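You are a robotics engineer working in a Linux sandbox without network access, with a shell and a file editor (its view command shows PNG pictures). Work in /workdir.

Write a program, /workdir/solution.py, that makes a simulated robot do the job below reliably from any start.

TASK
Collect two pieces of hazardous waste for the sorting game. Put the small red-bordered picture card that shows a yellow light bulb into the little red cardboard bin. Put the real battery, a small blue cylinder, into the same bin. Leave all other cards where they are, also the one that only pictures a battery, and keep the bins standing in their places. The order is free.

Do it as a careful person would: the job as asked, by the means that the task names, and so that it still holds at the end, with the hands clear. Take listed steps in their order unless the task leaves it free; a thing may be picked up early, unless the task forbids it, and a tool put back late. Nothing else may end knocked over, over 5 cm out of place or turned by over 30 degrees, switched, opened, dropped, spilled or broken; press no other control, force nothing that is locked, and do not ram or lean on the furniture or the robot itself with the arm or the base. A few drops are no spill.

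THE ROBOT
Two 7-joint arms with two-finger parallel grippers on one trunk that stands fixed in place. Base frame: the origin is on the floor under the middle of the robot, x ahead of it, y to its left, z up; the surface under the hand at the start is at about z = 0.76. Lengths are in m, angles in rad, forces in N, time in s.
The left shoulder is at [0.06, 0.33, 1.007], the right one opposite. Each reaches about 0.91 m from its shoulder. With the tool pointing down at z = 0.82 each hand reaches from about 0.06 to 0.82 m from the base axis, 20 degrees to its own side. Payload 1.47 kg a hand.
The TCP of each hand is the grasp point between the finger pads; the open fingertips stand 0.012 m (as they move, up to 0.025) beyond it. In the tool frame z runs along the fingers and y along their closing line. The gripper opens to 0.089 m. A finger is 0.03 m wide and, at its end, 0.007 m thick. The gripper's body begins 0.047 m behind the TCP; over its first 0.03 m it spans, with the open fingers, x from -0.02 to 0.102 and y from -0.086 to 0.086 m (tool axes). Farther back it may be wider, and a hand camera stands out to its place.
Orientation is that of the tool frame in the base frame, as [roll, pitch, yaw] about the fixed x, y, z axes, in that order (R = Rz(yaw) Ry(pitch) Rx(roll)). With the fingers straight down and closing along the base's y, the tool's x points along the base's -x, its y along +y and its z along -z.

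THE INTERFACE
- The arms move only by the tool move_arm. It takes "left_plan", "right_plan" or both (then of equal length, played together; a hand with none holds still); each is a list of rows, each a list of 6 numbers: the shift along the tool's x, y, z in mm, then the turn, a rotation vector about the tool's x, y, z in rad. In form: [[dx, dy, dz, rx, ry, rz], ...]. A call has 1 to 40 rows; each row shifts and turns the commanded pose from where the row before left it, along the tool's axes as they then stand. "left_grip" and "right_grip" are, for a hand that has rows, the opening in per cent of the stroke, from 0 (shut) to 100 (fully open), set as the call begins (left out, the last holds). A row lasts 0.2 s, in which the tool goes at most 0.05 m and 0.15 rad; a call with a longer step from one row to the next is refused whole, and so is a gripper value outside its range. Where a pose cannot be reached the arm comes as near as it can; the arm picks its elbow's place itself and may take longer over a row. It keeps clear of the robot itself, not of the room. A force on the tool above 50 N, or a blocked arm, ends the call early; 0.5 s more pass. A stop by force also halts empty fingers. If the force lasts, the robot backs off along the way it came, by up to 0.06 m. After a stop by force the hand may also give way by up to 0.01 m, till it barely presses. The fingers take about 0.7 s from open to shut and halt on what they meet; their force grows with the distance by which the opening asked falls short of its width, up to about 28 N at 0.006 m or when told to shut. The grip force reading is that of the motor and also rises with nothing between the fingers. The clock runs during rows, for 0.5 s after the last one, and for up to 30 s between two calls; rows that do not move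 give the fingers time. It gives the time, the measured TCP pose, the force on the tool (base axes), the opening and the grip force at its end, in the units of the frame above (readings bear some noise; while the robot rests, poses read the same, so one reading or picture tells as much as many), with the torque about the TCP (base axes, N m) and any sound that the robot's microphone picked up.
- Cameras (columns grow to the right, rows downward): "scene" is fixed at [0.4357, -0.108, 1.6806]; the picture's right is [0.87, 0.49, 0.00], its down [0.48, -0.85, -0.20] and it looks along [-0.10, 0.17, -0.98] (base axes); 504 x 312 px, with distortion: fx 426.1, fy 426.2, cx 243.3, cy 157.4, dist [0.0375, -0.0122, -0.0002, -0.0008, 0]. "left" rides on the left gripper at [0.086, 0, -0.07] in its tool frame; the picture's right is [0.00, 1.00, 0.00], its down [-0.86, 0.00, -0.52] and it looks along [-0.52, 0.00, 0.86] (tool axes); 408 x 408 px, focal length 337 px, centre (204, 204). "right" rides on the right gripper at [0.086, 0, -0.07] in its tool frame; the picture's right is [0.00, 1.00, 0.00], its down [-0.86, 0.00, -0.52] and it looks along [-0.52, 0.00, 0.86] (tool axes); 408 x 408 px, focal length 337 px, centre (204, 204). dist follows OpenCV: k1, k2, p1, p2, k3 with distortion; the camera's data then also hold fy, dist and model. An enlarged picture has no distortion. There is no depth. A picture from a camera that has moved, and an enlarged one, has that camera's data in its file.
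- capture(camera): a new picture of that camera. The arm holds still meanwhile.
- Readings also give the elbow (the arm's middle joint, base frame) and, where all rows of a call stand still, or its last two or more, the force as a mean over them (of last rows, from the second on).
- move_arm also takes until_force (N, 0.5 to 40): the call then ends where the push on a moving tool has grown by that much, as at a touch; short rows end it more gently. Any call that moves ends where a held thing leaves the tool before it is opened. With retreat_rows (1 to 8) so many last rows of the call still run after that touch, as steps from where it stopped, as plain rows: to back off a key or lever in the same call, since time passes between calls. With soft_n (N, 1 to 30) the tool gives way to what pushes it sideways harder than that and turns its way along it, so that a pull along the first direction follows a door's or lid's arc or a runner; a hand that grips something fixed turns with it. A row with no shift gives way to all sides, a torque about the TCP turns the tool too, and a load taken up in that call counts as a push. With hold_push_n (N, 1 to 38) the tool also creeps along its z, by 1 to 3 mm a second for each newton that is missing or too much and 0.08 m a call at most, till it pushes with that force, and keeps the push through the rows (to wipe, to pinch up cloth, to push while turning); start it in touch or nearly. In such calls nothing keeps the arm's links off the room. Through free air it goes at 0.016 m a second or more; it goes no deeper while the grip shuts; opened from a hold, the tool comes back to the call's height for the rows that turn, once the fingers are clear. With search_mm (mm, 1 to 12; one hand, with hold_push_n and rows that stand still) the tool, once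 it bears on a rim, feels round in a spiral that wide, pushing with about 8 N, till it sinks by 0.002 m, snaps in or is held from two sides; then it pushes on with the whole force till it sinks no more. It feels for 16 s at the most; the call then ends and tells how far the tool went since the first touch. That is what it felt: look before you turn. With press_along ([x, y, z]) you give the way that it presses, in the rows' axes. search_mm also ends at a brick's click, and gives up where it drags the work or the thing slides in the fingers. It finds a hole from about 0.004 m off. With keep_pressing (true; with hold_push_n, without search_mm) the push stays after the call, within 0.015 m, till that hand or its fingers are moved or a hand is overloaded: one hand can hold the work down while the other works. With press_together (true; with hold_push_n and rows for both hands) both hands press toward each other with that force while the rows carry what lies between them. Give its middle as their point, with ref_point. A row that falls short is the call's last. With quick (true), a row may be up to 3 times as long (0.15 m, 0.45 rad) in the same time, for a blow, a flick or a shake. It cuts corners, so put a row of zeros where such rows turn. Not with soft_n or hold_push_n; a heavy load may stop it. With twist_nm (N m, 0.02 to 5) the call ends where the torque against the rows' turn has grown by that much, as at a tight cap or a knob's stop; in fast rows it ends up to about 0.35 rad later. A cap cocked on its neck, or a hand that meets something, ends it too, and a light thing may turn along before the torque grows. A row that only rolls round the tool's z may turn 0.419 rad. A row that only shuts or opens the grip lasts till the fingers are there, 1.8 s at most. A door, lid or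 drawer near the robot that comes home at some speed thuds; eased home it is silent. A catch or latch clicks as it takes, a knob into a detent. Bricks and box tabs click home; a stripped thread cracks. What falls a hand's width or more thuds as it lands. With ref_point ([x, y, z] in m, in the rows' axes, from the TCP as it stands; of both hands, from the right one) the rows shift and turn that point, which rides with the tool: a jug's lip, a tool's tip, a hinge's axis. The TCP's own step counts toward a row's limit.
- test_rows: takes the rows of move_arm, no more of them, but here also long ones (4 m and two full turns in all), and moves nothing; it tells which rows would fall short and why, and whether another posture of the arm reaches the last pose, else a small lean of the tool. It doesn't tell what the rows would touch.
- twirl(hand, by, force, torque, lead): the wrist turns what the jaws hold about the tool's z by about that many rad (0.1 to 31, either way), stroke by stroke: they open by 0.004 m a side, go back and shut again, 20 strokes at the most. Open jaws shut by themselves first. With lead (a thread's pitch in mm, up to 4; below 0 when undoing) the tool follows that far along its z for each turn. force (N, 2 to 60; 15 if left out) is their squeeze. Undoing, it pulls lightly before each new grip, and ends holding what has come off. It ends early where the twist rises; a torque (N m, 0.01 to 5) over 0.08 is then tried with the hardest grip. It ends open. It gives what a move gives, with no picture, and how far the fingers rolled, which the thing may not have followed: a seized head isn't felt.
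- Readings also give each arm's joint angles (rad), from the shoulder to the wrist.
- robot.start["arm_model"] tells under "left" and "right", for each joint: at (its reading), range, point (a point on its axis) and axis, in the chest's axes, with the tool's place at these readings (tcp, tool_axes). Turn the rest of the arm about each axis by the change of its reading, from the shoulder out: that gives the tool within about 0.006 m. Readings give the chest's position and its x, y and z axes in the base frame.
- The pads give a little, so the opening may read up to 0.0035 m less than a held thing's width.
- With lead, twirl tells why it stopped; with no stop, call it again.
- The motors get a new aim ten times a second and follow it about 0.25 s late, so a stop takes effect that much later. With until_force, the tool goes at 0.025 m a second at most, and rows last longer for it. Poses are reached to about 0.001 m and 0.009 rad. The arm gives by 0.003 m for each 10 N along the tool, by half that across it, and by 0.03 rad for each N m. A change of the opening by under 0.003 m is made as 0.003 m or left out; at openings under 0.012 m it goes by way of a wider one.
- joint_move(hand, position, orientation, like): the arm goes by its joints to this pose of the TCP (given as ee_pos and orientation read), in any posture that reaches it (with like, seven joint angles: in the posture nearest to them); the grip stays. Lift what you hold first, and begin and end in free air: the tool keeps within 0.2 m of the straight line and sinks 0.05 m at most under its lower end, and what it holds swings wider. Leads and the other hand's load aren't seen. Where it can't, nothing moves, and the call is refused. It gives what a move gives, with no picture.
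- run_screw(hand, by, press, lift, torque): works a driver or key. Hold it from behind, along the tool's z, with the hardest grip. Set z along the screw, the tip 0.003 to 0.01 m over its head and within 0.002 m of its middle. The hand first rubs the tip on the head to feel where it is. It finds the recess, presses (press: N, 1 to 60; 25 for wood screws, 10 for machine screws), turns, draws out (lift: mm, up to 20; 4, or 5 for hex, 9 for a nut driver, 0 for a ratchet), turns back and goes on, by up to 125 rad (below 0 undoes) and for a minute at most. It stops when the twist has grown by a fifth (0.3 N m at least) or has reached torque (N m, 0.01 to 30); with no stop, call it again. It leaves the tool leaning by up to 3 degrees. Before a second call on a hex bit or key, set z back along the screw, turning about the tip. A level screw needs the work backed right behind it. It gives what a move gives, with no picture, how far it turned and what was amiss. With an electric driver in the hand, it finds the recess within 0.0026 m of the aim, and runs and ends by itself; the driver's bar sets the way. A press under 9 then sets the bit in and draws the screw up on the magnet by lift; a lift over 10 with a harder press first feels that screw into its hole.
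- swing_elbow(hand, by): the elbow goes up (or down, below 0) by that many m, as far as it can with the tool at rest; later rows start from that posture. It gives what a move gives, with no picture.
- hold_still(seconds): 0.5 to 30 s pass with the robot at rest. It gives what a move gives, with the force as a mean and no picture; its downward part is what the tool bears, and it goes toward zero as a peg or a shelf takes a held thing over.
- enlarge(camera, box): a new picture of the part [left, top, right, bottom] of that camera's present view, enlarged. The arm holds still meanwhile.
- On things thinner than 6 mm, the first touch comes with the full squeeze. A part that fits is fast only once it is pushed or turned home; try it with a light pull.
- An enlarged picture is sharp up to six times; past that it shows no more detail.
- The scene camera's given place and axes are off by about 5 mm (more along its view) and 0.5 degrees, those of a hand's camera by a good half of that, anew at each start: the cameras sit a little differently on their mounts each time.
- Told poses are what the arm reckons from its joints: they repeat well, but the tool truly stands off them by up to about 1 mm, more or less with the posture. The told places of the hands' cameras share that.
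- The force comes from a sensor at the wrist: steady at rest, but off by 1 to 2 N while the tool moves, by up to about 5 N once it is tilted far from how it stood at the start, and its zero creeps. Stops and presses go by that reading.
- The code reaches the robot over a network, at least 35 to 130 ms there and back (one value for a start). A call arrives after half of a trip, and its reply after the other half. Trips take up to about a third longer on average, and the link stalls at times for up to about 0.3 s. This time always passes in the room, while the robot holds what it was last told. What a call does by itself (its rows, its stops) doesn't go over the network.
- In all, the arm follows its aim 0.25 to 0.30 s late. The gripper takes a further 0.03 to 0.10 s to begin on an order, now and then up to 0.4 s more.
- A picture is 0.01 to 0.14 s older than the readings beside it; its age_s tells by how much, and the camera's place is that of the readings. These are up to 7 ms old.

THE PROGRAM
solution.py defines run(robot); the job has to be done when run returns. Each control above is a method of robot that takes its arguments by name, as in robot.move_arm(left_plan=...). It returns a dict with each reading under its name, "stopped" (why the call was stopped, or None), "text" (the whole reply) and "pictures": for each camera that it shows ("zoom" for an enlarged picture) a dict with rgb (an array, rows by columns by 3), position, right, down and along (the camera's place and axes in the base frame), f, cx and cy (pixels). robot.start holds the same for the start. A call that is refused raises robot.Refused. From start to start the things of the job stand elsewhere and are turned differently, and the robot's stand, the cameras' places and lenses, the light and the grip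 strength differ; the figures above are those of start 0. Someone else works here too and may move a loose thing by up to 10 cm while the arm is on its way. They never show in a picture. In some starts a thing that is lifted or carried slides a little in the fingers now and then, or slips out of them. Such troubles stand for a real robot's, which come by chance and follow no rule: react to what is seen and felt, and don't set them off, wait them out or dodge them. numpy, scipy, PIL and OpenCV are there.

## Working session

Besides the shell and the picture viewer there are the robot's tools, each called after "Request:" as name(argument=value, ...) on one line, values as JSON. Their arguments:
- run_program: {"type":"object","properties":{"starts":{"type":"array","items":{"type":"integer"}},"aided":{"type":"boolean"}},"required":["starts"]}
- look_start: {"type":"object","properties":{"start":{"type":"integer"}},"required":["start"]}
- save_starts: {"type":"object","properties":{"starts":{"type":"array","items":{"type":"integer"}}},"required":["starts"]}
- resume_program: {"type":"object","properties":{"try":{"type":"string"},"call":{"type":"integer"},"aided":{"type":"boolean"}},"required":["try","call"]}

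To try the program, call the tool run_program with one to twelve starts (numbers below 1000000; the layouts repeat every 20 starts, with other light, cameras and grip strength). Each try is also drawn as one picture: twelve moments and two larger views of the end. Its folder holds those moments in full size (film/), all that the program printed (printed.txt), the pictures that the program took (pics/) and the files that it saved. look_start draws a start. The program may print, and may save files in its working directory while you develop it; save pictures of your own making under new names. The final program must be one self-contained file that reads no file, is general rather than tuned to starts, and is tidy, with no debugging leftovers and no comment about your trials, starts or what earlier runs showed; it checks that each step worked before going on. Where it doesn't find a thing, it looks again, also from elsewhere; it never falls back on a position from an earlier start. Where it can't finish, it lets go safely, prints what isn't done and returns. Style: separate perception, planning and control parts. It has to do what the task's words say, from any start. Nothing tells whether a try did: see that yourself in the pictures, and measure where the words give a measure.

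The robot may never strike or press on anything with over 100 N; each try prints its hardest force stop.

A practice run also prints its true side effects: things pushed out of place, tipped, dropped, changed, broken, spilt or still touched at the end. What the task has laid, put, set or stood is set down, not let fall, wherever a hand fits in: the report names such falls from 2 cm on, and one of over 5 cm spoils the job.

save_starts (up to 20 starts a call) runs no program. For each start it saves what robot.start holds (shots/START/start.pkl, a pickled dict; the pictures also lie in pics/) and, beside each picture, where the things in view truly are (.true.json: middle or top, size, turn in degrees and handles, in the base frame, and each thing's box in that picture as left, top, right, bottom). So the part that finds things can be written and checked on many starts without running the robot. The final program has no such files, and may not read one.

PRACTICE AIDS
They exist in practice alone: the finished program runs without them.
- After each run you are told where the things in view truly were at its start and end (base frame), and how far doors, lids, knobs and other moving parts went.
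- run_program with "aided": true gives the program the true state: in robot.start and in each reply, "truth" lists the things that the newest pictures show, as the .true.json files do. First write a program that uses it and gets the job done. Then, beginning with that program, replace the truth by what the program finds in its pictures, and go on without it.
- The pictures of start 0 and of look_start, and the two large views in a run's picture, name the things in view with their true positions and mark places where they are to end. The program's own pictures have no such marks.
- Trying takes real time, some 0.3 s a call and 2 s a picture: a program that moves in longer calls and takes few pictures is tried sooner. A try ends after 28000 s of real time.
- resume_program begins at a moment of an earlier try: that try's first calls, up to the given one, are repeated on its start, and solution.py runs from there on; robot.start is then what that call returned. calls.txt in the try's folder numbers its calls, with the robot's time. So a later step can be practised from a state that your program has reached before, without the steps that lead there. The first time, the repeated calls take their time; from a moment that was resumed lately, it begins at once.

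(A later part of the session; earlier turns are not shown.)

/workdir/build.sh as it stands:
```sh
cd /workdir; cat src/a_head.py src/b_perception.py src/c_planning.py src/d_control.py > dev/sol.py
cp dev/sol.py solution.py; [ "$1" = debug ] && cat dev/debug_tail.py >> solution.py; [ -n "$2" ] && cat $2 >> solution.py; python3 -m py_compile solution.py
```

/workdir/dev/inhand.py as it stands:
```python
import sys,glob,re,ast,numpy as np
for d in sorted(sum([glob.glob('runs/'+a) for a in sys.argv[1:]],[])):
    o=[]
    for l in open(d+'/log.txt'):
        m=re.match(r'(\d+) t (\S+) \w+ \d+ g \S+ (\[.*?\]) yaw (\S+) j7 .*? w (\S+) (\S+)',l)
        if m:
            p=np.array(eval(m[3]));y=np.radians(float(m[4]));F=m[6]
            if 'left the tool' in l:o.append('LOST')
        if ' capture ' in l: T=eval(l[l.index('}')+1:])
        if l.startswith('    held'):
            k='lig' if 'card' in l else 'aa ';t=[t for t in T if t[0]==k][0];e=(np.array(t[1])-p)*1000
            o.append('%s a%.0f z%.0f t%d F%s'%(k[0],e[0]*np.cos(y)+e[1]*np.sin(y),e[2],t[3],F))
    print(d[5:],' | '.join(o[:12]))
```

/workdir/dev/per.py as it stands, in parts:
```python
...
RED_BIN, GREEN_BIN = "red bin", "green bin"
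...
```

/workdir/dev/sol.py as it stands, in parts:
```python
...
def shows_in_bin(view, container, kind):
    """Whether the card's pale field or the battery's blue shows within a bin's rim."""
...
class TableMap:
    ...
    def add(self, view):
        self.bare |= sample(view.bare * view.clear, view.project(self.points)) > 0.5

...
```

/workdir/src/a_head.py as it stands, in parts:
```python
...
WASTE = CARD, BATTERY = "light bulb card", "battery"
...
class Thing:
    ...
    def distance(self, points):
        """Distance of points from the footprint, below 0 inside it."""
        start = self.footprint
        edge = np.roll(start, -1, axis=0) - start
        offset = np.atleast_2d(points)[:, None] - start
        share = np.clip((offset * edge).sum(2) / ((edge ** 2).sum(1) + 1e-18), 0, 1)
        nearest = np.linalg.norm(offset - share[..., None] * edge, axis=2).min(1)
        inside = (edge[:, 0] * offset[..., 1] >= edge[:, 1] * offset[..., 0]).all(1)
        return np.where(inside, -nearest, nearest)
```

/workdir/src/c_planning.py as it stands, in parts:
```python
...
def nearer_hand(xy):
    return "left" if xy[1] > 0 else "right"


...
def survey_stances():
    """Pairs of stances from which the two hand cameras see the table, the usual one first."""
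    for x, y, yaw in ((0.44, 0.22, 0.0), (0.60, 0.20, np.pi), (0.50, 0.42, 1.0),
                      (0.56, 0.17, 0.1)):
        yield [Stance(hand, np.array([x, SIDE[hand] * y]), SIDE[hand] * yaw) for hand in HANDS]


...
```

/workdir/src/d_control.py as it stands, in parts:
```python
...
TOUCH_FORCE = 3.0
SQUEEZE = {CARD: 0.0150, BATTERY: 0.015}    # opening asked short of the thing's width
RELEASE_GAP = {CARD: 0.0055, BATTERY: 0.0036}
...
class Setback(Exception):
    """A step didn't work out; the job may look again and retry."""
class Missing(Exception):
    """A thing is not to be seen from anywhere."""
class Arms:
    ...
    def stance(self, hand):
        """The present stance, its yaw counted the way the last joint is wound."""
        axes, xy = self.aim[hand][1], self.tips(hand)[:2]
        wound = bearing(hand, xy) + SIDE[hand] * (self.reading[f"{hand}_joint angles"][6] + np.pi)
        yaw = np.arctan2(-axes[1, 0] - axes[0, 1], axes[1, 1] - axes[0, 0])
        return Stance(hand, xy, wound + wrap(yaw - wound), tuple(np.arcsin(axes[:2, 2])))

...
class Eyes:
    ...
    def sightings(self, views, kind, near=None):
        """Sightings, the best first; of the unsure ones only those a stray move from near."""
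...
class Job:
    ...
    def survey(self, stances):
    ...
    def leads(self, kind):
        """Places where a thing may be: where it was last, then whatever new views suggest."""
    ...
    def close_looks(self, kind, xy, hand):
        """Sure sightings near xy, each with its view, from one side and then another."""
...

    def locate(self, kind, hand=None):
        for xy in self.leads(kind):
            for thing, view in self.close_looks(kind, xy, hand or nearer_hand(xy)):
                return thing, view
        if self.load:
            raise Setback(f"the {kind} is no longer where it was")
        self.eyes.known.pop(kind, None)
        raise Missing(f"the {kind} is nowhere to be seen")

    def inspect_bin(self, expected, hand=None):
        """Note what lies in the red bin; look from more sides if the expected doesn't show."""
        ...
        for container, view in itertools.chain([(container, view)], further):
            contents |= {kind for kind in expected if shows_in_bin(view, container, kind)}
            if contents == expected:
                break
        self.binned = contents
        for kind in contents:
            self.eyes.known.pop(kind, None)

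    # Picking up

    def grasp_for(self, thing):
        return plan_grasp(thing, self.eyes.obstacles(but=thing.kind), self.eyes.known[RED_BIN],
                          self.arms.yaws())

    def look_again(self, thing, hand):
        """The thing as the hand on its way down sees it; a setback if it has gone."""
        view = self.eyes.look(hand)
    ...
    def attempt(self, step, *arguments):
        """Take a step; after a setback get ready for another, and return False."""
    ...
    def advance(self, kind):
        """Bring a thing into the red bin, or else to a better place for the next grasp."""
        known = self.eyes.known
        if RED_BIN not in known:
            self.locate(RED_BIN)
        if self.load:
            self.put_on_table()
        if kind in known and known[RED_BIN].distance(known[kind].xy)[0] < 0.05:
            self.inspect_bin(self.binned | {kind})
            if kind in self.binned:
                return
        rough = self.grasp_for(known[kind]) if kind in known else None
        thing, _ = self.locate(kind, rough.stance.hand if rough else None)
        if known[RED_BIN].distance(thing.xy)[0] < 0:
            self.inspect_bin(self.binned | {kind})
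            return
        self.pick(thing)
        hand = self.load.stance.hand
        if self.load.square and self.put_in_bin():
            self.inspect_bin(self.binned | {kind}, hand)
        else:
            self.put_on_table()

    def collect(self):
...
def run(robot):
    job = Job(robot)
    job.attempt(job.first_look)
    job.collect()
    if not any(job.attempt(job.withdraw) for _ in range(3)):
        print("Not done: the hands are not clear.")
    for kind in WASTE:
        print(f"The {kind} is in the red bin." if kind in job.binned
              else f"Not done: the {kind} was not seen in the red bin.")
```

View /workdir/dev/v.png

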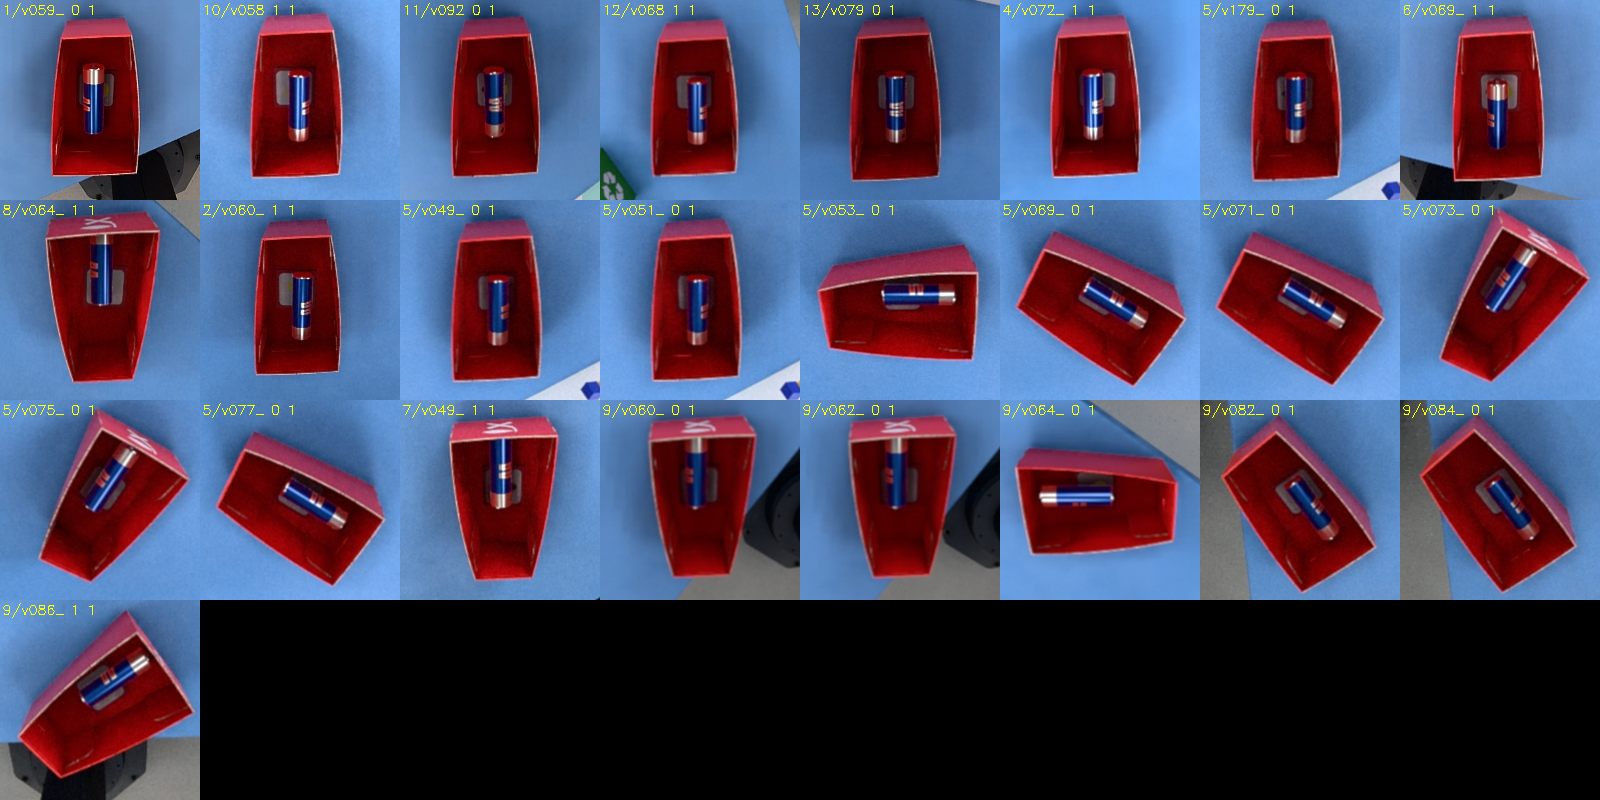

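```bash
cd /workdir && python3 - <<'E'
p='src/d_control.py'; s=open(p).read()
def rep(a,b):
    global s
    assert s.count(a)==1,(s.count(a),a)
    s=s.replace(a,b)
old=s[s.index("    def locate(self"):s.index("    # Picking up")]
rep(old,'''    def search(self, kind, hand=None):
        """The close looks of the first lead that bears out."""
        for xy in self.leads(kind):
            looks = self.close_looks(kind, xy, hand or nearer_hand(xy))
            first = next(looks, None)
            if first:
                return itertools.chain([first], looks)
        if self.load:
            raise Setback(f"the {kind} is no longer where it was")
        self.eyes.known.pop(kind, None)
        raise Missing(f"the {kind} is nowhere to be seen")

    def locate(self, kind, hand=None):
        return next(self.search(kind, hand))[0]

    def check_bin_for(self, kind, hand=None):
        """Look into the red bin, from a second side if need be, and note if the thing is there."""
        if any(shows_in_bin(view, container, kind)
               for container, view in self.search(RED_BIN, hand)):
            self.binned.add(kind)
            self.eyes.known.pop(kind, None)

    def last_look(self):
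        """Strike off whatever lies beside the red bin after all."""
        views = self.survey(next(survey_stances()))
        container = self.eyes.known[RED_BIN]
        for kind in list(self.binned):
            beside = [lead.xy for lead in self.eyes.sightings(views, kind, near=container.xy)
                      if not container.covers(lead.xy)]
            if any(not container.covers(thing.xy) for xy in beside
                   for thing, _ in self.close_looks(kind, xy, nearer_hand(xy))):
                self.binned.remove(kind)

''')
rep('''            self.inspect_bin(self.binned | {kind})
            if kind in self.binned:
                return
        rough = self.grasp_for(known[kind]) if kind in known else None
        thing, _ = self.locate(kind, rough.stance.hand if rough else None)
        if known[RED_BIN].distance(thing.xy)[0] < 0:
            self.inspect_bin(self.binned | {kind})
            return
''','''            self.check_bin_for(kind)
            if kind in self.binned:
                return
        rough = self.grasp_for(known[kind]) if kind in known else None
        thing = self.locate(kind, rough.stance.hand if rough else None)
        if known[RED_BIN].covers(thing.xy):
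            self.binned.add(kind)
            return
''')
rep("self.inspect_bin(self.binned | {kind}, hand)","self.check_bin_for(kind, hand)")
rep('''    job.collect()
''','''    job.collect()
    if job.binned == set(WASTE):
        job.attempt(job.last_look)
        job.collect()
''')
rep("CARD: 0.0150,","CARD: 0.0030,")
open(p,'w').write(s)
p='src/a_head.py'; s=open(p).read()
rep('''        return np.where(inside, -nearest, nearest)
''','''        return np.where(inside, -nearest, nearest)

    def covers(self, xy):
        return self.distance(xy)[0] < 0
''')
open(p,'w').write(s)
E
sh build.sh debug
```

```text
(no output)
```

Request:
run_program(starts=[3,4,5,6,7,8,14,15,16,17,19,21], aided=true)

```text
start 3: the program ran to its end; ended at 130 s after 94 calls; force stops 0; side effects: none; picture: runs/012_start3/film.png
truly, at the start (base frame, m): light bulb card middle [0.521, -0.334, 0.761], turned 147.0 degrees; red hazardous waste bin middle [0.51, 0.108, 0.785], turned 87.0 degrees; aa battery middle [0.662, 0.173, 0.767], turned -32.0 degrees; green recycling bin middle [0.649, 0.1, 0.785], turned -90.0 degrees
truly, at the end (base frame, m): light bulb card middle [0.51, 0.105, 0.763], turned 86.0 degrees; red hazardous waste bin middle [0.51, 0.107, 0.785], turned 87.0 degrees; aa battery middle [0.522, 0.104, 0.772], turned -4.0 degrees
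Setback: a move ended early (stopped in row 12 (right hand): the held thing left the tool; the commanded pose is now the measured one)
Setback: the light bulb card has moved
Setback: a move ended early (stopped in row 6 (right hand): the held thing left the tool; the commanded pose is now the measured one)
Setback: the light bulb card slipped out
The light bulb card is in the red bin.
The battery is in the red bin.

start 4: the program ran to its end; ended at 89 s after 62 calls; force stops 0; side effects: none; picture: runs/012_start4/film.png
truly, at the start (base frame, m): light bulb card middle [0.536, -0.129, 0.761], turned 114.0 degrees; red hazardous waste bin middle [0.721, -0.159, 0.785], turned -108.0 degrees; aa battery middle [0.557, 0.158, 0.767], turned 119.0 degrees
truly, at the end (base frame, m): light bulb card middle [0.719, -0.156, 0.763], turned 72.0 degrees; red hazardous waste bin middle [0.721, -0.158, 0.785], turned -108.0 degrees; aa battery middle [0.707, -0.154, 0.772], turned 162.0 degrees
Setback: the light bulb card has moved
The light bulb card is in the red bin.
The battery is in the red bin.

start 5: the program ran to its end; ended at 87 s after 63 calls; force stops 0; side effects: none; picture: runs/012_start5/film.png
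truly, at the start (base frame, m): light bulb card middle [0.523, -0.167, 0.761], turned -79.0 degrees; red hazardous waste bin middle [0.652, -0.307, 0.785], turned 55.0 degrees; aa battery middle [0.448, 0.057, 0.767], turned 124.0 degrees; green recycling bin middle [0.649, 0.05, 0.785], turned -90.0 degrees
truly, at the end (base frame, m): light bulb card middle [0.654, -0.31, 0.763], turned -127.0 degrees; red hazardous waste bin middle [0.652, -0.307, 0.785], turned 55.0 degrees; aa battery middle [0.662, -0.314, 0.772], turned 146.0 degrees
Setback: a move ended early (stopped in row 4 (right hand): the held thing left the tool; the commanded pose is now the measured one)
Setback: the light bulb card slipped out
The light bulb card is in the red bin.
The battery is in the red bin.

start 6: the program ran to its end; ended at 145 s after 84 calls; force stops 0; side effects: none; picture: runs/012_start6/film.png
truly, at the start (base frame, m): light bulb card middle [0.605, -0.102, 0.761], turned 159.0 degrees; red hazardous waste bin middle [0.509, 0.009, 0.785], turned -73.0 degrees; aa battery middle [0.498, 0.36, 0.767], turned 160.0 degrees; green recycling bin middle [0.649, 0.15, 0.785], turned -90.0 degrees
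truly, at the end (base frame, m): light bulb card middle [0.502, 0.013, 0.763], turned -170.0 degrees; red hazardous waste bin middle [0.509, 0.008, 0.785], turned -73.0 degrees; aa battery middle [0.496, 0.005, 0.772], turned -165.0 degrees
Setback: a move ended early (stopped in row 4 (right hand): the held thing left the tool; the commanded pose is now the measured one)
Setback: a move ended early (stopped in row 6 (right hand): the held thing left the tool; the commanded pose is now the measured one)
Setback: a move ended early (stopped in row 8 (left hand): the held thing left the tool; the commanded pose is now the measured one)
The light bulb card is in the red bin.
The battery is in the red bin.

start 7: the program ran to its end; ended at 100 s after 68 calls; force stops 0; side effects: none; picture: runs/012_start7/film.png
truly, at the start (base frame, m): light bulb card middle [0.624, -0.418, 0.761], turned -8.0 degrees; red hazardous waste bin middle [0.615, -0.219, 0.785], turned 47.0 degrees; aa battery middle [0.58, 0.181, 0.767], turned 14.0 degrees; green recycling bin middle [0.699, 0.1, 0.785], turned -90.0 degrees
truly, at the end (base frame, m): light bulb card middle [0.615, -0.221, 0.763], turned -43.0 degrees; red hazardous waste bin middle [0.615, -0.219, 0.785], turned 47.0 degrees; aa battery middle [0.625, -0.229, 0.772], turned -43.0 degrees
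Setback: a move ended early (stopped in row 4 (right hand): the held thing left the tool; the commanded pose is now the measured one)
The light bulb card is in the red bin.
The battery is in the red bin.

start 8: the program ran to its end; ended at 106 s after 68 calls; force stops 0; side effects: none; picture: runs/012_start8/film.png
truly, at the start (base frame, m): light bulb card middle [0.652, -0.14, 0.761], turned 169.0 degrees; red hazardous waste bin middle [0.558, -0.093, 0.785], turned -53.0 degrees; aa battery middle [0.577, 0.162, 0.767], turned 37.0 degrees; green recycling bin middle [0.699, 0.101, 0.785], turned -90.0 degrees
truly, at the end (base frame, m): light bulb card middle [0.555, -0.093, 0.763], turned 127.0 degrees; red hazardous waste bin middle [0.558, -0.093, 0.785], turned -53.0 degrees; aa battery middle [0.548, -0.101, 0.772], turned 37.0 degrees
Setback: the battery has moved
The light bulb card is in the red bin.
The battery is in the red bin.

start 14: the program ran to its end; ended at 87 s after 53 calls; force stops 0; side effects: none; picture: runs/012_start14/film.png
truly, at the start (base frame, m): light bulb card middle [0.713, -0.125, 0.761], turned -148.0 degrees; red hazardous waste bin middle [0.605, -0.083, 0.785], turned -122.0 degrees; aa battery middle [0.501, 0.45, 0.767], turned 148.0 degrees; green recycling bin middle [0.649, 0.101, 0.785], turned -90.0 degrees
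truly, at the end (base frame, m): light bulb card middle [0.617, -0.089, 0.763], turned -51.0 degrees; red hazardous waste bin middle [0.605, -0.083, 0.785], turned -122.0 degrees; aa battery middle [0.594, -0.077, 0.771], turned 148.0 degrees
Setback: a move ended early (stopped in row 8 (right hand): the held thing left the tool; the commanded pose is now the measured one)
The light bulb card is in the red bin.
The battery is in the red bin.

start 15: the program ran to its end; ended at 117 s after 82 calls; force stops 0; side effects: none; picture: runs/012_start15/film.png
truly, at the start (base frame, m): light bulb card middle [0.504, -0.171, 0.761], turned -120.0 degrees; red hazardous waste bin middle [0.659, -0.117, 0.785], turned -132.0 degrees; aa battery middle [0.51, 0.178, 0.767], turned 83.0 degrees; green recycling bin middle [0.699, 0.05, 0.785], turned -90.0 degrees
truly, at the end (base frame, m): light bulb card middle [0.659, -0.115, 0.763], turned 137.0 degrees; red hazardous waste bin middle [0.659, -0.117, 0.785], turned -132.0 degrees; aa battery middle [0.65, -0.107, 0.772], turned 137.0 degrees
Setback: a move ended early (stopped in row 4 (right hand): the held thing left the tool; the commanded pose is now the measured one)
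Setback: the battery slipped out
The light bulb card is in the red bin.
The battery is in the red bin.

start 16: the program ran to its end; ended at 93 s after 59 calls; force stops 0; side effects: none; picture: runs/012_start16/film.png
truly, at the start (base frame, m): light bulb card middle [0.612, -0.179, 0.761], turned 85.0 degrees; red hazardous waste bin middle [0.544, -0.06, 0.785], turned 61.0 degrees; aa battery middle [0.717, 0.319, 0.767], turned 36.0 degrees; green recycling bin middle [0.649, 0.051, 0.785], turned -90.0 degrees
truly, at the end (base frame, m): light bulb card middle [0.544, -0.063, 0.763], turned 61.0 degrees; red hazardous waste bin middle [0.544, -0.061, 0.785], turned 61.0 degrees; aa battery middle [0.553, -0.069, 0.772], turned 151.0 degrees
The light bulb card is in the red bin.
The battery is in the red bin.

start 17: the program ran to its end; ended at 91 s after 62 calls; force stops 0; side effects: none; picture: runs/012_start17/film.png
truly, at the start (base frame, m): light bulb card middle [0.624, -0.292, 0.761], turned 163.0 degrees; red hazardous waste bin middle [0.618, -0.069, 0.785], turned -51.0 degrees; aa battery middle [0.549, 0.024, 0.767], turned -69.0 degrees; green recycling bin middle [0.649, 0.1, 0.785], turned -90.0 degrees
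truly, at the end (base frame, m): light bulb card middle [0.615, -0.069, 0.763], turned 129.0 degrees; red hazardous waste bin middle [0.618, -0.069, 0.785], turned -51.0 degrees; aa battery middle [0.608, -0.077, 0.772], turned -141.0 degrees
Setback: the light bulb card has moved
The light bulb card is in the red bin.
The battery is in the red bin.

start 19: the program ran to its end; ended at 91 s after 58 calls; force stops 0; side effects: none; picture: runs/012_start19/film.png
truly, at the start (base frame, m): light bulb card middle [0.66, -0.219, 0.761], turned -100.0 degrees; red hazardous waste bin middle [0.6, -0.04, 0.785], turned -107.0 degrees; aa battery middle [0.597, 0.357, 0.767], turned 55.0 degrees; green recycling bin middle [0.699, 0.1, 0.785], turned -90.0 degrees
truly, at the end (base frame, m): light bulb card middle [0.6, -0.037, 0.763], turned 163.0 degrees; red hazardous waste bin middle [0.6, -0.04, 0.785], turned -107.0 degrees; aa battery middle [0.59, -0.036, 0.772], turned 163.0 degrees
The light bulb card is in the red bin.
The battery is in the red bin.

start 21: the program ran to its end; ended at 105 s after 65 calls; force stops 0; side effects: none; picture: runs/012_start21/film.png
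truly, at the start (base frame, m): light bulb card middle [0.603, -0.38, 0.761], turned 155.0 degrees; red hazardous waste bin middle [0.5, -0.12, 0.785], turned -118.0 degrees; aa battery middle [0.533, 0.107, 0.767], turned 136.0 degrees; green recycling bin middle [0.649, 0.101, 0.785], turned -90.0 degrees
truly, at the end (base frame, m): light bulb card middle [0.499, -0.119, 0.763], turned 151.0 degrees; red hazardous waste bin middle [0.5, -0.121, 0.785], turned -118.0 degrees; aa battery middle [0.488, -0.114, 0.772], turned 151.0 degrees
Setback: the light bulb card has moved
The light bulb card is in the red bin.
The battery is in the red bin.
```

```bash
cd /workdir && python3 dev/inhand.py '012*'; for s in 3 5 6; do grep -B6 "left the tool" runs/012_start$s/log.txt | grep -v "see\|mount" | cut -c1-200; done
```

```text
012_start14 l a1 z-24 t1 F11.2 | LOST | a a-1 z-19 t1 F27.6 | a a-2 z-19 t1 F27.9
012_start15 l a1 z-24 t0 F7.5 | LOST | l a-1 z-24 t0 F7.6 | l a-0 z-24 t0 F7.9 | a a-1 z-20 t6 F28.3 | a a-0 z-19 t6 F28.1
012_start16 l a1 z-23 t0 F8.2 | l a-0 z-23 t0 F8.5 | a a1 z-20 t1 F28.2 | a a1 z-20 t1 F27.8
012_start17 l a-2 z-24 t0 F7.9 | l a-1 z-23 t1 F7.1 | a a-2 z-20 t0 F20.1 | a a-1 z-19 t0 F19.8
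012_start19 l a-2 z-24 t0 F6.9 | l a-2 z-24 t0 F7.0 | a a0 z-20 t0 F23.2 | a a-1 z-20 t0 F24.0
012_start21 l a-0 z-24 t2 F10.5 | l a-0 z-24 t2 F10.3 | a a-0 z-21 t1 F27.6 | a a-0 z-21 t0 F28.2
012_start3 l a0 z-23 t0 F8.7 | LOST | LOST | l a0 z-23 t0 F9.1 | l a1 z-23 t0 F8.5 | LOST | a a2 z-20 t1 F21.7 | a a1 z-20 t1 F21.9
012_start4 l a-1 z-23 t0 F8.0 | l a1 z-24 t0 F7.9 | a a-0 z-20 t0 F28.0 | a a-1 z-21 t0 F28.3
012_start5 l a-1 z-23 t0 F6.8 | LOST | l a-0 z-24 t0 F7.0 | a a-2 z-19 t0 F23.1 | a a-2 z-20 t0 F22.9
012_start6 l a-2 z-24 t0 F10.0 | LOST | l a-1 z-24 t0 F8.2 | LOST | a a-2 z-20 t1 F28.3 | LOST | a a-1 z-22 t35 F28.3 | a a-0 z-21 t34 F27.7
012_start7 l a-1 z-24 t0 F6.6 | l a-1 z-23 t0 F6.3 | a a-3 z-20 t1 F28.7 | LOST | a a0 z-20 t161 F28.0 | a a1 z-20 t154 F28.4
012_start8 l a-1 z-24 t0 F5.8 | l a-1 z-23 t0 F6.1 | a a-2 z-19 t28 F20.2 | a a-2 z-19 t28 F19.5
16 t 23.2 right 11 g -1 [0.5198, -0.3338, 0.7836] yaw -34 j7 -2.618 J [0.2, 0.3, -0.2] w 0.0436 0.3 F [-0.2, -0.2, 0.9] stopped in row 9 (right hand): the force on the tool changed by as much as was a
17 t 23.9 right 1 g -1 [0.5198, -0.3338, 0.7836] yaw -34 j7 -2.618 J [0.2, 0.3, -0.2] w 0.0436 0.5 F [-0.2, -0.2, 0.7]   
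18 t 25.3 right 2 g 30.4 [0.5208, -0.3341, 0.7849] yaw -34 j7 -2.62 J [0.2, 0.3, -0.2] w 0.03 8.4 F [-0.8, -0.2, 3.0]   
19 t 27.3 right 7 g -1 [0.5196, -0.3345, 0.8591] yaw -34 j7 -2.581 J [0.2, 0.1, -0.2] w 0.03 8.7 F [0.0, 0.2, 0.0]   
20 capture {'camera': 'right'} [('lig', [0.52, -0.334, 0.836], 146.0, 0), ('red', [0.51, 0.108, 0.785], 87.0, 0), ('aa ', [0.662, 0.173, 0.767], -32.0, 0)]
    held light bulb card 0.0005000000000000213
21 t 30.3 right 18 g -1 [0.5154, -0.0542, 0.8592] yaw -72 j7 -1.335 J [0.5, 0.3, 0.0] w 0.0256 0.0 F [-0.1, 0.1, 0.3] stopped in row 12 (right hand): the held thing left the tool; the commanded pose i
--
37 t 48.0 right 5 g -1 [0.5064, -0.0227, 0.7902] yaw -69 j7 -1.316 J [0.6, 0.5, 0.0] w 0.0436 0.1 F [-0.1, 0.1, 0.3]   
38 capture {'camera': 'right'} [('lig', [0.507, -0.022, 0.761], 112.0, 0), ('red', [0.51, 0.108, 0.785], 87.0, 0), ('aa ', [0.662, 0.173, 0.767], -32.0, 0)]
39 t 51.0 right 12 g -1 [0.5066, -0.0225, 0.7835] yaw -69 j7 -1.316 J [0.6, 0.5, 0.0] w 0.0436 0.1 F [0.3, 0.2, 0.6] stopped in row 11 (right hand): the force on the tool changed by as much as was ask
40 t 51.8 right 1 g -1 [0.5056, -0.0223, 0.7837] yaw -68 j7 -1.321 J [0.6, 0.5, 0.0] w 0.0432 0.0 F [0.2, 0.2, 0.3]   
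41 t 53.0 right 2 g 30.4 [0.5056, -0.022, 0.7848] yaw -68 j7 -1.323 J [0.6, 0.5, 0.0] w 0.03 8.2 F [-0.8, -0.4, 2.7]   
42 t 54.5 right 7 g -1 [0.506, -0.0224, 0.8431] yaw -68 j7 -1.325 J [0.6, 0.4, 0.1] w 0.0256 0.0 F [-0.2, -0.1, 0.2] stopped in row 6 (right hand): the held thing left the tool; the commanded pose is 
--
    held light bulb card 0.0005000000000000213
58 t 73.3 right 6 g -1 [0.5104, 0.1046, 0.8592] yaw -93 j7 -0.724 J [0.7, 0.6, 0.1] w 0.03 8.5 F [0.4, 0.1, 0.2]   
59 capture {'camera': 'right'} [('lig', [0.511, 0.104, 0.836], 87.0, 0), ('red', [0.51, 0.108, 0.785], 87.0, 0), ('aa ', [0.662, 0.173, 0.767], -32.0, 0)]
    held light bulb card 0.0005000000000000213
60 t 74.2 right 1 g -1 [0.5104, 0.1065, 0.852] yaw -94 j7 -0.716 J [0.7, 0.6, 0.1] w 0.03 8.4 F [0.0, 0.3, 0.2]   
61 t 76.3 right 17 g -1 [0.5108, 0.1056, 0.8201] yaw -94 j7 -0.714 J [0.7, 0.7, 0.1] w 0.0256 0.1 F [0.0, 0.2, 0.2] stopped in row 9 (right hand): the held thing left the tool; the commanded pose is n
15 t 22.9 right 12 g -1 [0.5238, -0.1679, 0.7839] yaw -79 j7 -1.459 J [0.4, 0.4, -0.1] w 0.0429 0.0 F [-0.6, -0.1, 0.3] stopped in row 10 (right hand): the force on the tool changed by as much as was 
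16 t 23.7 right 1 g -1 [0.5239, -0.1679, 0.7839] yaw -79 j7 -1.459 J [0.4, 0.4, -0.1] w 0.0429 0.0 F [-0.5, -0.2, 0.2]   
17 t 24.9 right 2 g 30.4 [0.5244, -0.1681, 0.785] yaw -79 j7 -1.459 J [0.4, 0.4, -0.1] w 0.0299 6.5 F [1.0, -0.1, 2.6]   
18 t 26.8 right 7 g -1 [0.524, -0.1682, 0.8593] yaw -79 j7 -1.443 J [0.4, 0.2, -0.1] w 0.0299 6.8 F [-0.1, -0.3, -0.2]   
19 capture {'camera': 'right'} [('lig', [0.523, -0.167, 0.836], -79.0, 0), ('red', [0.652, -0.307, 0.785], 55.0, 0), ('aa ', [0.448, 0.057, 0.767], 124.0, 0)]
    held light bulb card -0.0004999999999999796
20 t 28.2 right 8 g -1 [0.5861, -0.2351, 0.8593] yaw -101 j7 -1.258 J [0.3, 0.3, -0.2] w 0.0268 0.1 F [-0.2, 0.0, 0.2] stopped in row 4 (right hand): the held thing left the tool; the commanded pose i
16 t 31.2 right 11 g -1 [0.6053, -0.1016, 0.784] yaw -21 j7 -2.494 J [0.6, 0.6, -0.2] w 0.0437 0.1 F [-0.1, 0.2, 0.5] stopped in row 9 (right hand): the force on the tool changed by as much as was ask
17 t 32.0 right 1 g -1 [0.6051, -0.1029, 0.7839] yaw -21 j7 -2.498 J [0.6, 0.6, -0.2] w 0.0433 0.2 F [-0.1, 0.2, 0.2]   
18 t 33.8 right 2 g 30.4 [0.6048, -0.1026, 0.785] yaw -21 j7 -2.492 J [0.6, 0.6, -0.2] w 0.03 8.4 F [0.2, -0.4, 2.7]   
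19 t 36.4 right 7 g -1 [0.6047, -0.1027, 0.8595] yaw -21 j7 -2.459 J [0.6, 0.5, -0.2] w 0.03 10.0 F [-0.1, 0.3, 0.0]   
20 capture {'camera': 'right'} [('lig', [0.603, -0.102, 0.836], 159.0, 0), ('red', [0.509, 0.009, 0.785], -73.0, 0), ('aa ', [0.498, 0.36, 0.767], 160.0, 0)]
    held light bulb card -0.0004999999999999796
21 t 37.9 right 7 g -1 [0.5594, -0.0514, 0.8601] yaw -45 j7 -1.939 J [0.8, 0.5, -0.3] w 0.0257 0.0 F [-0.2, -0.2, 0.1] stopped in row 4 (right hand): the held thing left the tool; the commanded pose i
--
35 t 68.6 right 1 g -1 [0.5736, -0.0723, 0.7842] yaw -117 j7 -0.379 J [0.0, 0.6, 0.5] w 0.0429 0.1 F [-0.3, 0.3, 0.0]   
36 t 69.8 right 2 g 30.4 [0.5737, -0.0721, 0.7853] yaw -116 j7 -0.384 J [0.0, 0.6, 0.5] w 0.03 8.2 F [-0.9, 0.1, 2.6]   
37 t 71.9 right 7 g -1 [0.573, -0.0726, 0.8597] yaw -116 j7 -0.436 J [-0.0, 0.5, 0.6] w 0.03 8.2 F [-0.1, 0.1, -0.1]   
38 capture {'camera': 'right'} [('lig', [0.574, -0.072, 0.836], 154.0, 0), ('red', [0.509, 0.009, 0.785], -73.0, 0), ('aa ', [0.498, 0.36, 0.767], 160.0, 0)]
    held light bulb card 2.0816681711721685e-17
39 t 74.2 right 6 g -1 [0.5053, 0.0094, 0.8599] yaw -73 j7 -0.939 J [0.0, 0.5, 0.7] w 0.0265 0.1 F [-0.2, 0.1, 0.0] stopped in row 6 (right hand): the held thing left the tool; the commanded pose is n
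--
52 t 97.9 left 12 g -1 [0.4959, 0.3589, 0.7851] yaw 159 j7 -0.274 J [-0.6, 0.2, 0.5] w 0.0277 0.1 F [0.2, 0.2, 0.2] stopped in row 9 (left hand): the force on the tool changed by as much as was asked;
53 t 98.8 left 1 g -1 [0.4959, 0.359, 0.7862] yaw 159 j7 -0.278 J [-0.6, 0.2, 0.5] w 0.0277 0.1 F [0.2, 0.1, -0.1]   
54 t 100.0 left 2 g 0.0 [0.496, 0.3589, 0.7873] yaw 159 j7 -0.279 J [-0.6, 0.2, 0.5] w 0.014 27.8 F [0.2, 0.0, 0.0]   
55 t 102.1 left 7 g -1 [0.4963, 0.3583, 0.8605] yaw 159 j7 -0.401 J [-0.6, 0.1, 0.5] w 0.014 28.3 F [0.3, 0.0, -0.5]   
56 capture {'camera': 'left'} [('lig', [0.502, 0.013, 0.763], -170.0, 0), ('red', [0.509, 0.009, 0.785], -73.0, 0), ('aa ', [0.498, 0.358, 0.841], 159.0, 1)]
    held battery 2.0816681711721685e-17
57 t 104.4 left 15 g -1 [0.4946, 0.1815, 0.8602] yaw 178 j7 0.387 J [-0.3, 0.1, 0.7] w 0.0 22.9 F [0.2, 0.4, -0.1] stopped in row 8 (left hand): the held thing left the tool; the commanded pose is now
```

```bash
cd /workdir && echo 'SQUEEZE[CARD]=0.015' > dev/x.py && sh build.sh debug dev/x.py && tail -3 solution.py
```

```text
    try: _run(r)
    finally: G['find'], G['held_offset'], Eyes.view_of, G['shows_in_bin'] = f0, h0, v0, s0
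SQUEEZE[CARD]=0.015
```

Request:
run_program(starts=[3,5,6,14,15,23,25,26], aided=true)

```text
start 3: the program ran to its end; ended at 87 s after 57 calls; force stops 0; side effects: none; picture: runs/013_start3/film.png
truly, at the start (base frame, m): light bulb card middle [0.521, -0.334, 0.761], turned 147.0 degrees; red hazardous waste bin middle [0.51, 0.108, 0.785], turned 87.0 degrees; aa battery middle [0.662, 0.173, 0.767], turned -32.0 degrees; green recycling bin middle [0.649, 0.1, 0.785], turned -90.0 degrees
truly, at the end (base frame, m): light bulb card middle [0.512, 0.106, 0.763], turned 86.0 degrees; red hazardous waste bin middle [0.51, 0.108, 0.785], turned 87.0 degrees; aa battery middle [0.523, 0.106, 0.772], turned -4.0 degrees
The light bulb card is in the red bin.
The battery is in the red bin.

start 5: the program ran to its end; ended at 89 s after 61 calls; force stops 0; side effects: none; picture: runs/013_start5/film.png
truly, at the start (base frame, m): light bulb card middle [0.523, -0.167, 0.761], turned -79.0 degrees; red hazardous waste bin middle [0.652, -0.307, 0.785], turned 55.0 degrees; aa battery middle [0.448, 0.057, 0.767], turned 124.0 degrees; green recycling bin middle [0.649, 0.05, 0.785], turned -90.0 degrees
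truly, at the end (base frame, m): light bulb card middle [0.652, -0.31, 0.763], turned -125.0 degrees; red hazardous waste bin middle [0.652, -0.307, 0.785], turned 55.0 degrees; aa battery middle [0.664, -0.314, 0.772], turned 146.0 degrees
Setback: the light bulb card has moved
The light bulb card is in the red bin.
The battery is in the red bin.

start 6: the program ran to its end; ended at 108 s after 65 calls; force stops 0; side effects: none; picture: runs/013_start6/film.png
truly, at the start (base frame, m): light bulb card middle [0.605, -0.102, 0.761], turned 159.0 degrees; red hazardous waste bin middle [0.509, 0.009, 0.785], turned -73.0 degrees; aa battery middle [0.498, 0.36, 0.767], turned 160.0 degrees; green recycling bin middle [0.649, 0.15, 0.785], turned -90.0 degrees
truly, at the end (base frame, m): light bulb card middle [0.507, 0.009, 0.763], turned 107.0 degrees; red hazardous waste bin middle [0.509, 0.008, 0.785], turned -73.0 degrees; aa battery middle [0.495, 0.007, 0.772], turned -163.0 degrees
Setback: the light bulb card has moved
The light bulb card is in the red bin.
The battery is in the red bin.

start 14: the program ran to its end; ended at 106 s after 67 calls; force stops 0; side effects: none; picture: runs/013_start14/film.png
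truly, at the start (base frame, m): light bulb card middle [0.713, -0.125, 0.761], turned -148.0 degrees; red hazardous waste bin middle [0.605, -0.083, 0.785], turned -122.0 degrees; aa battery middle [0.501, 0.45, 0.767], turned 148.0 degrees; green recycling bin middle [0.649, 0.101, 0.785], turned -90.0 degrees
truly, at the end (base frame, m): light bulb card middle [0.606, -0.08, 0.763], turned -123.0 degrees; red hazardous waste bin middle [0.605, -0.083, 0.785], turned -122.0 degrees; aa battery middle [0.596, -0.074, 0.772], turned 148.0 degrees
Setback: the light bulb card has moved
The light bulb card is in the red bin.
The battery is in the red bin.

start 15: the program ran to its end; ended at 94 s after 66 calls; force stops 0; side effects: none; picture: runs/013_start15/film.png
truly, at the start (base frame, m): light bulb card middle [0.504, -0.171, 0.761], turned -120.0 degrees; red hazardous waste bin middle [0.659, -0.117, 0.785], turned -132.0 degrees; aa battery middle [0.51, 0.178, 0.767], turned 83.0 degrees; green recycling bin middle [0.699, 0.05, 0.785], turned -90.0 degrees
truly, at the end (base frame, m): light bulb card middle [0.659, -0.116, 0.763], turned -133.0 degrees; red hazardous waste bin middle [0.659, -0.117, 0.785], turned -132.0 degrees; aa battery middle [0.651, -0.107, 0.772], turned 137.0 degrees
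Setback: the light bulb card has moved
The light bulb card is in the red bin.
The battery is in the red bin.

start 23: the program ran to its end; ended at 90 s after 57 calls; force stops 0; side effects: none; picture: runs/013_start23/film.png
truly, at the start (base frame, m): light bulb card middle [0.521, -0.334, 0.761], turned 147.0 degrees; red hazardous waste bin middle [0.51, 0.108, 0.785], turned 87.0 degrees; aa battery middle [0.662, 0.173, 0.767], turned -32.0 degrees; green recycling bin middle [0.649, 0.1, 0.785], turned -90.0 degrees
truly, at the end (base frame, m): light bulb card middle [0.511, 0.109, 0.763], turned 87.0 degrees; red hazardous waste bin middle [0.51, 0.109, 0.785], turned 87.0 degrees; aa battery middle [0.523, 0.105, 0.772], turned -4.0 degrees
The light bulb card is in the red bin.
The battery is in the red bin.

start 25: the program ran to its end; ended at 96 s after 54 calls; force stops 0; side effects: none; picture: runs/013_start25/film.png
truly, at the start (base frame, m): light bulb card middle [0.523, -0.167, 0.761], turned -79.0 degrees; red hazardous waste bin middle [0.652, -0.307, 0.785], turned 56.0 degrees; aa battery middle [0.448, 0.057, 0.767], turned 125.0 degrees; green recycling bin middle [0.649, 0.051, 0.785], turned -90.0 degrees; apple core card middle [0.8, -0.45, 0.762], turned -82.0 degrees
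truly, at the end (base frame, m): light bulb card middle [0.652, -0.309, 0.763], turned -124.0 degrees; red hazardous waste bin middle [0.652, -0.307, 0.785], turned 56.0 degrees; aa battery middle [0.662, -0.316, 0.772], turned 145.0 degrees
The light bulb card is in the red bin.
The battery is in the red bin.

start 26: the program ran to its end; ended at 88 s after 57 calls; force stops 0; side effects: none; picture: runs/013_start26/film.png
truly, at the start (base frame, m): light bulb card middle [0.605, -0.102, 0.761], turned 159.0 degrees; red hazardous waste bin middle [0.509, 0.009, 0.785], turned -73.0 degrees; aa battery middle [0.498, 0.36, 0.767], turned 160.0 degrees
truly, at the end (base frame, m): light bulb card middle [0.508, 0.011, 0.763], turned 107.0 degrees; red hazardous waste bin middle [0.509, 0.009, 0.785], turned -73.0 degrees; aa battery middle [0.496, 0.005, 0.772], turned -164.0 degrees
The light bulb card is in the red bin.
The battery is in the red bin.
```

```bash
cd /workdir && echo 'SQUEEZE[CARD]=0.005' > dev/x.py && sh build.sh debug dev/x.py && python3 dev/inhand.py '013*'
```

```text
013_start14 l a1 z-24 t0 F27.8 | l a0 z-24 t0 F28.0 | a a-0 z-20 t0 F28.3 | a a-1 z-19 t1 F28.2
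013_start15 l a-1 z-24 t0 F27.9 | l a-1 z-24 t0 F27.5 | a a-1 z-20 t1 F28.4 | a a0 z-20 t0 F27.8
013_start23 l a-1 z-24 t0 F23.8 | l a-2 z-24 t1 F24.3 | a a-3 z-19 t0 F24.2 | a a-2 z-19 t1 F24.1
013_start25 l a0 z-23 t1 F27.7 | l a2 z-24 t1 F27.7 | a a0 z-20 t0 F27.6 | a a0 z-20 t0 F27.9
013_start26 l a-1 z-24 t0 F27.6 | l a-1 z-23 t0 F28.1 | a a0 z-20 t0 F28.0 | a a0 z-21 t0 F27.8
013_start3 l a-1 z-24 t0 F21.8 | l a-1 z-23 t0 F21.8 | a a0 z-20 t2 F21.8 | a a0 z-20 t2 F21.7
013_start5 l a0 z-24 t0 F22.8 | l a0 z-24 t0 F22.7 | a a-0 z-21 t0 F22.5 | a a-1 z-19 t0 F22.6
013_start6 l a0 z-23 t0 F28.1 | l a-1 z-23 t0 F28.2 | a a-1 z-19 t0 F27.6 | a a0 z-19 t0 F27.6
```

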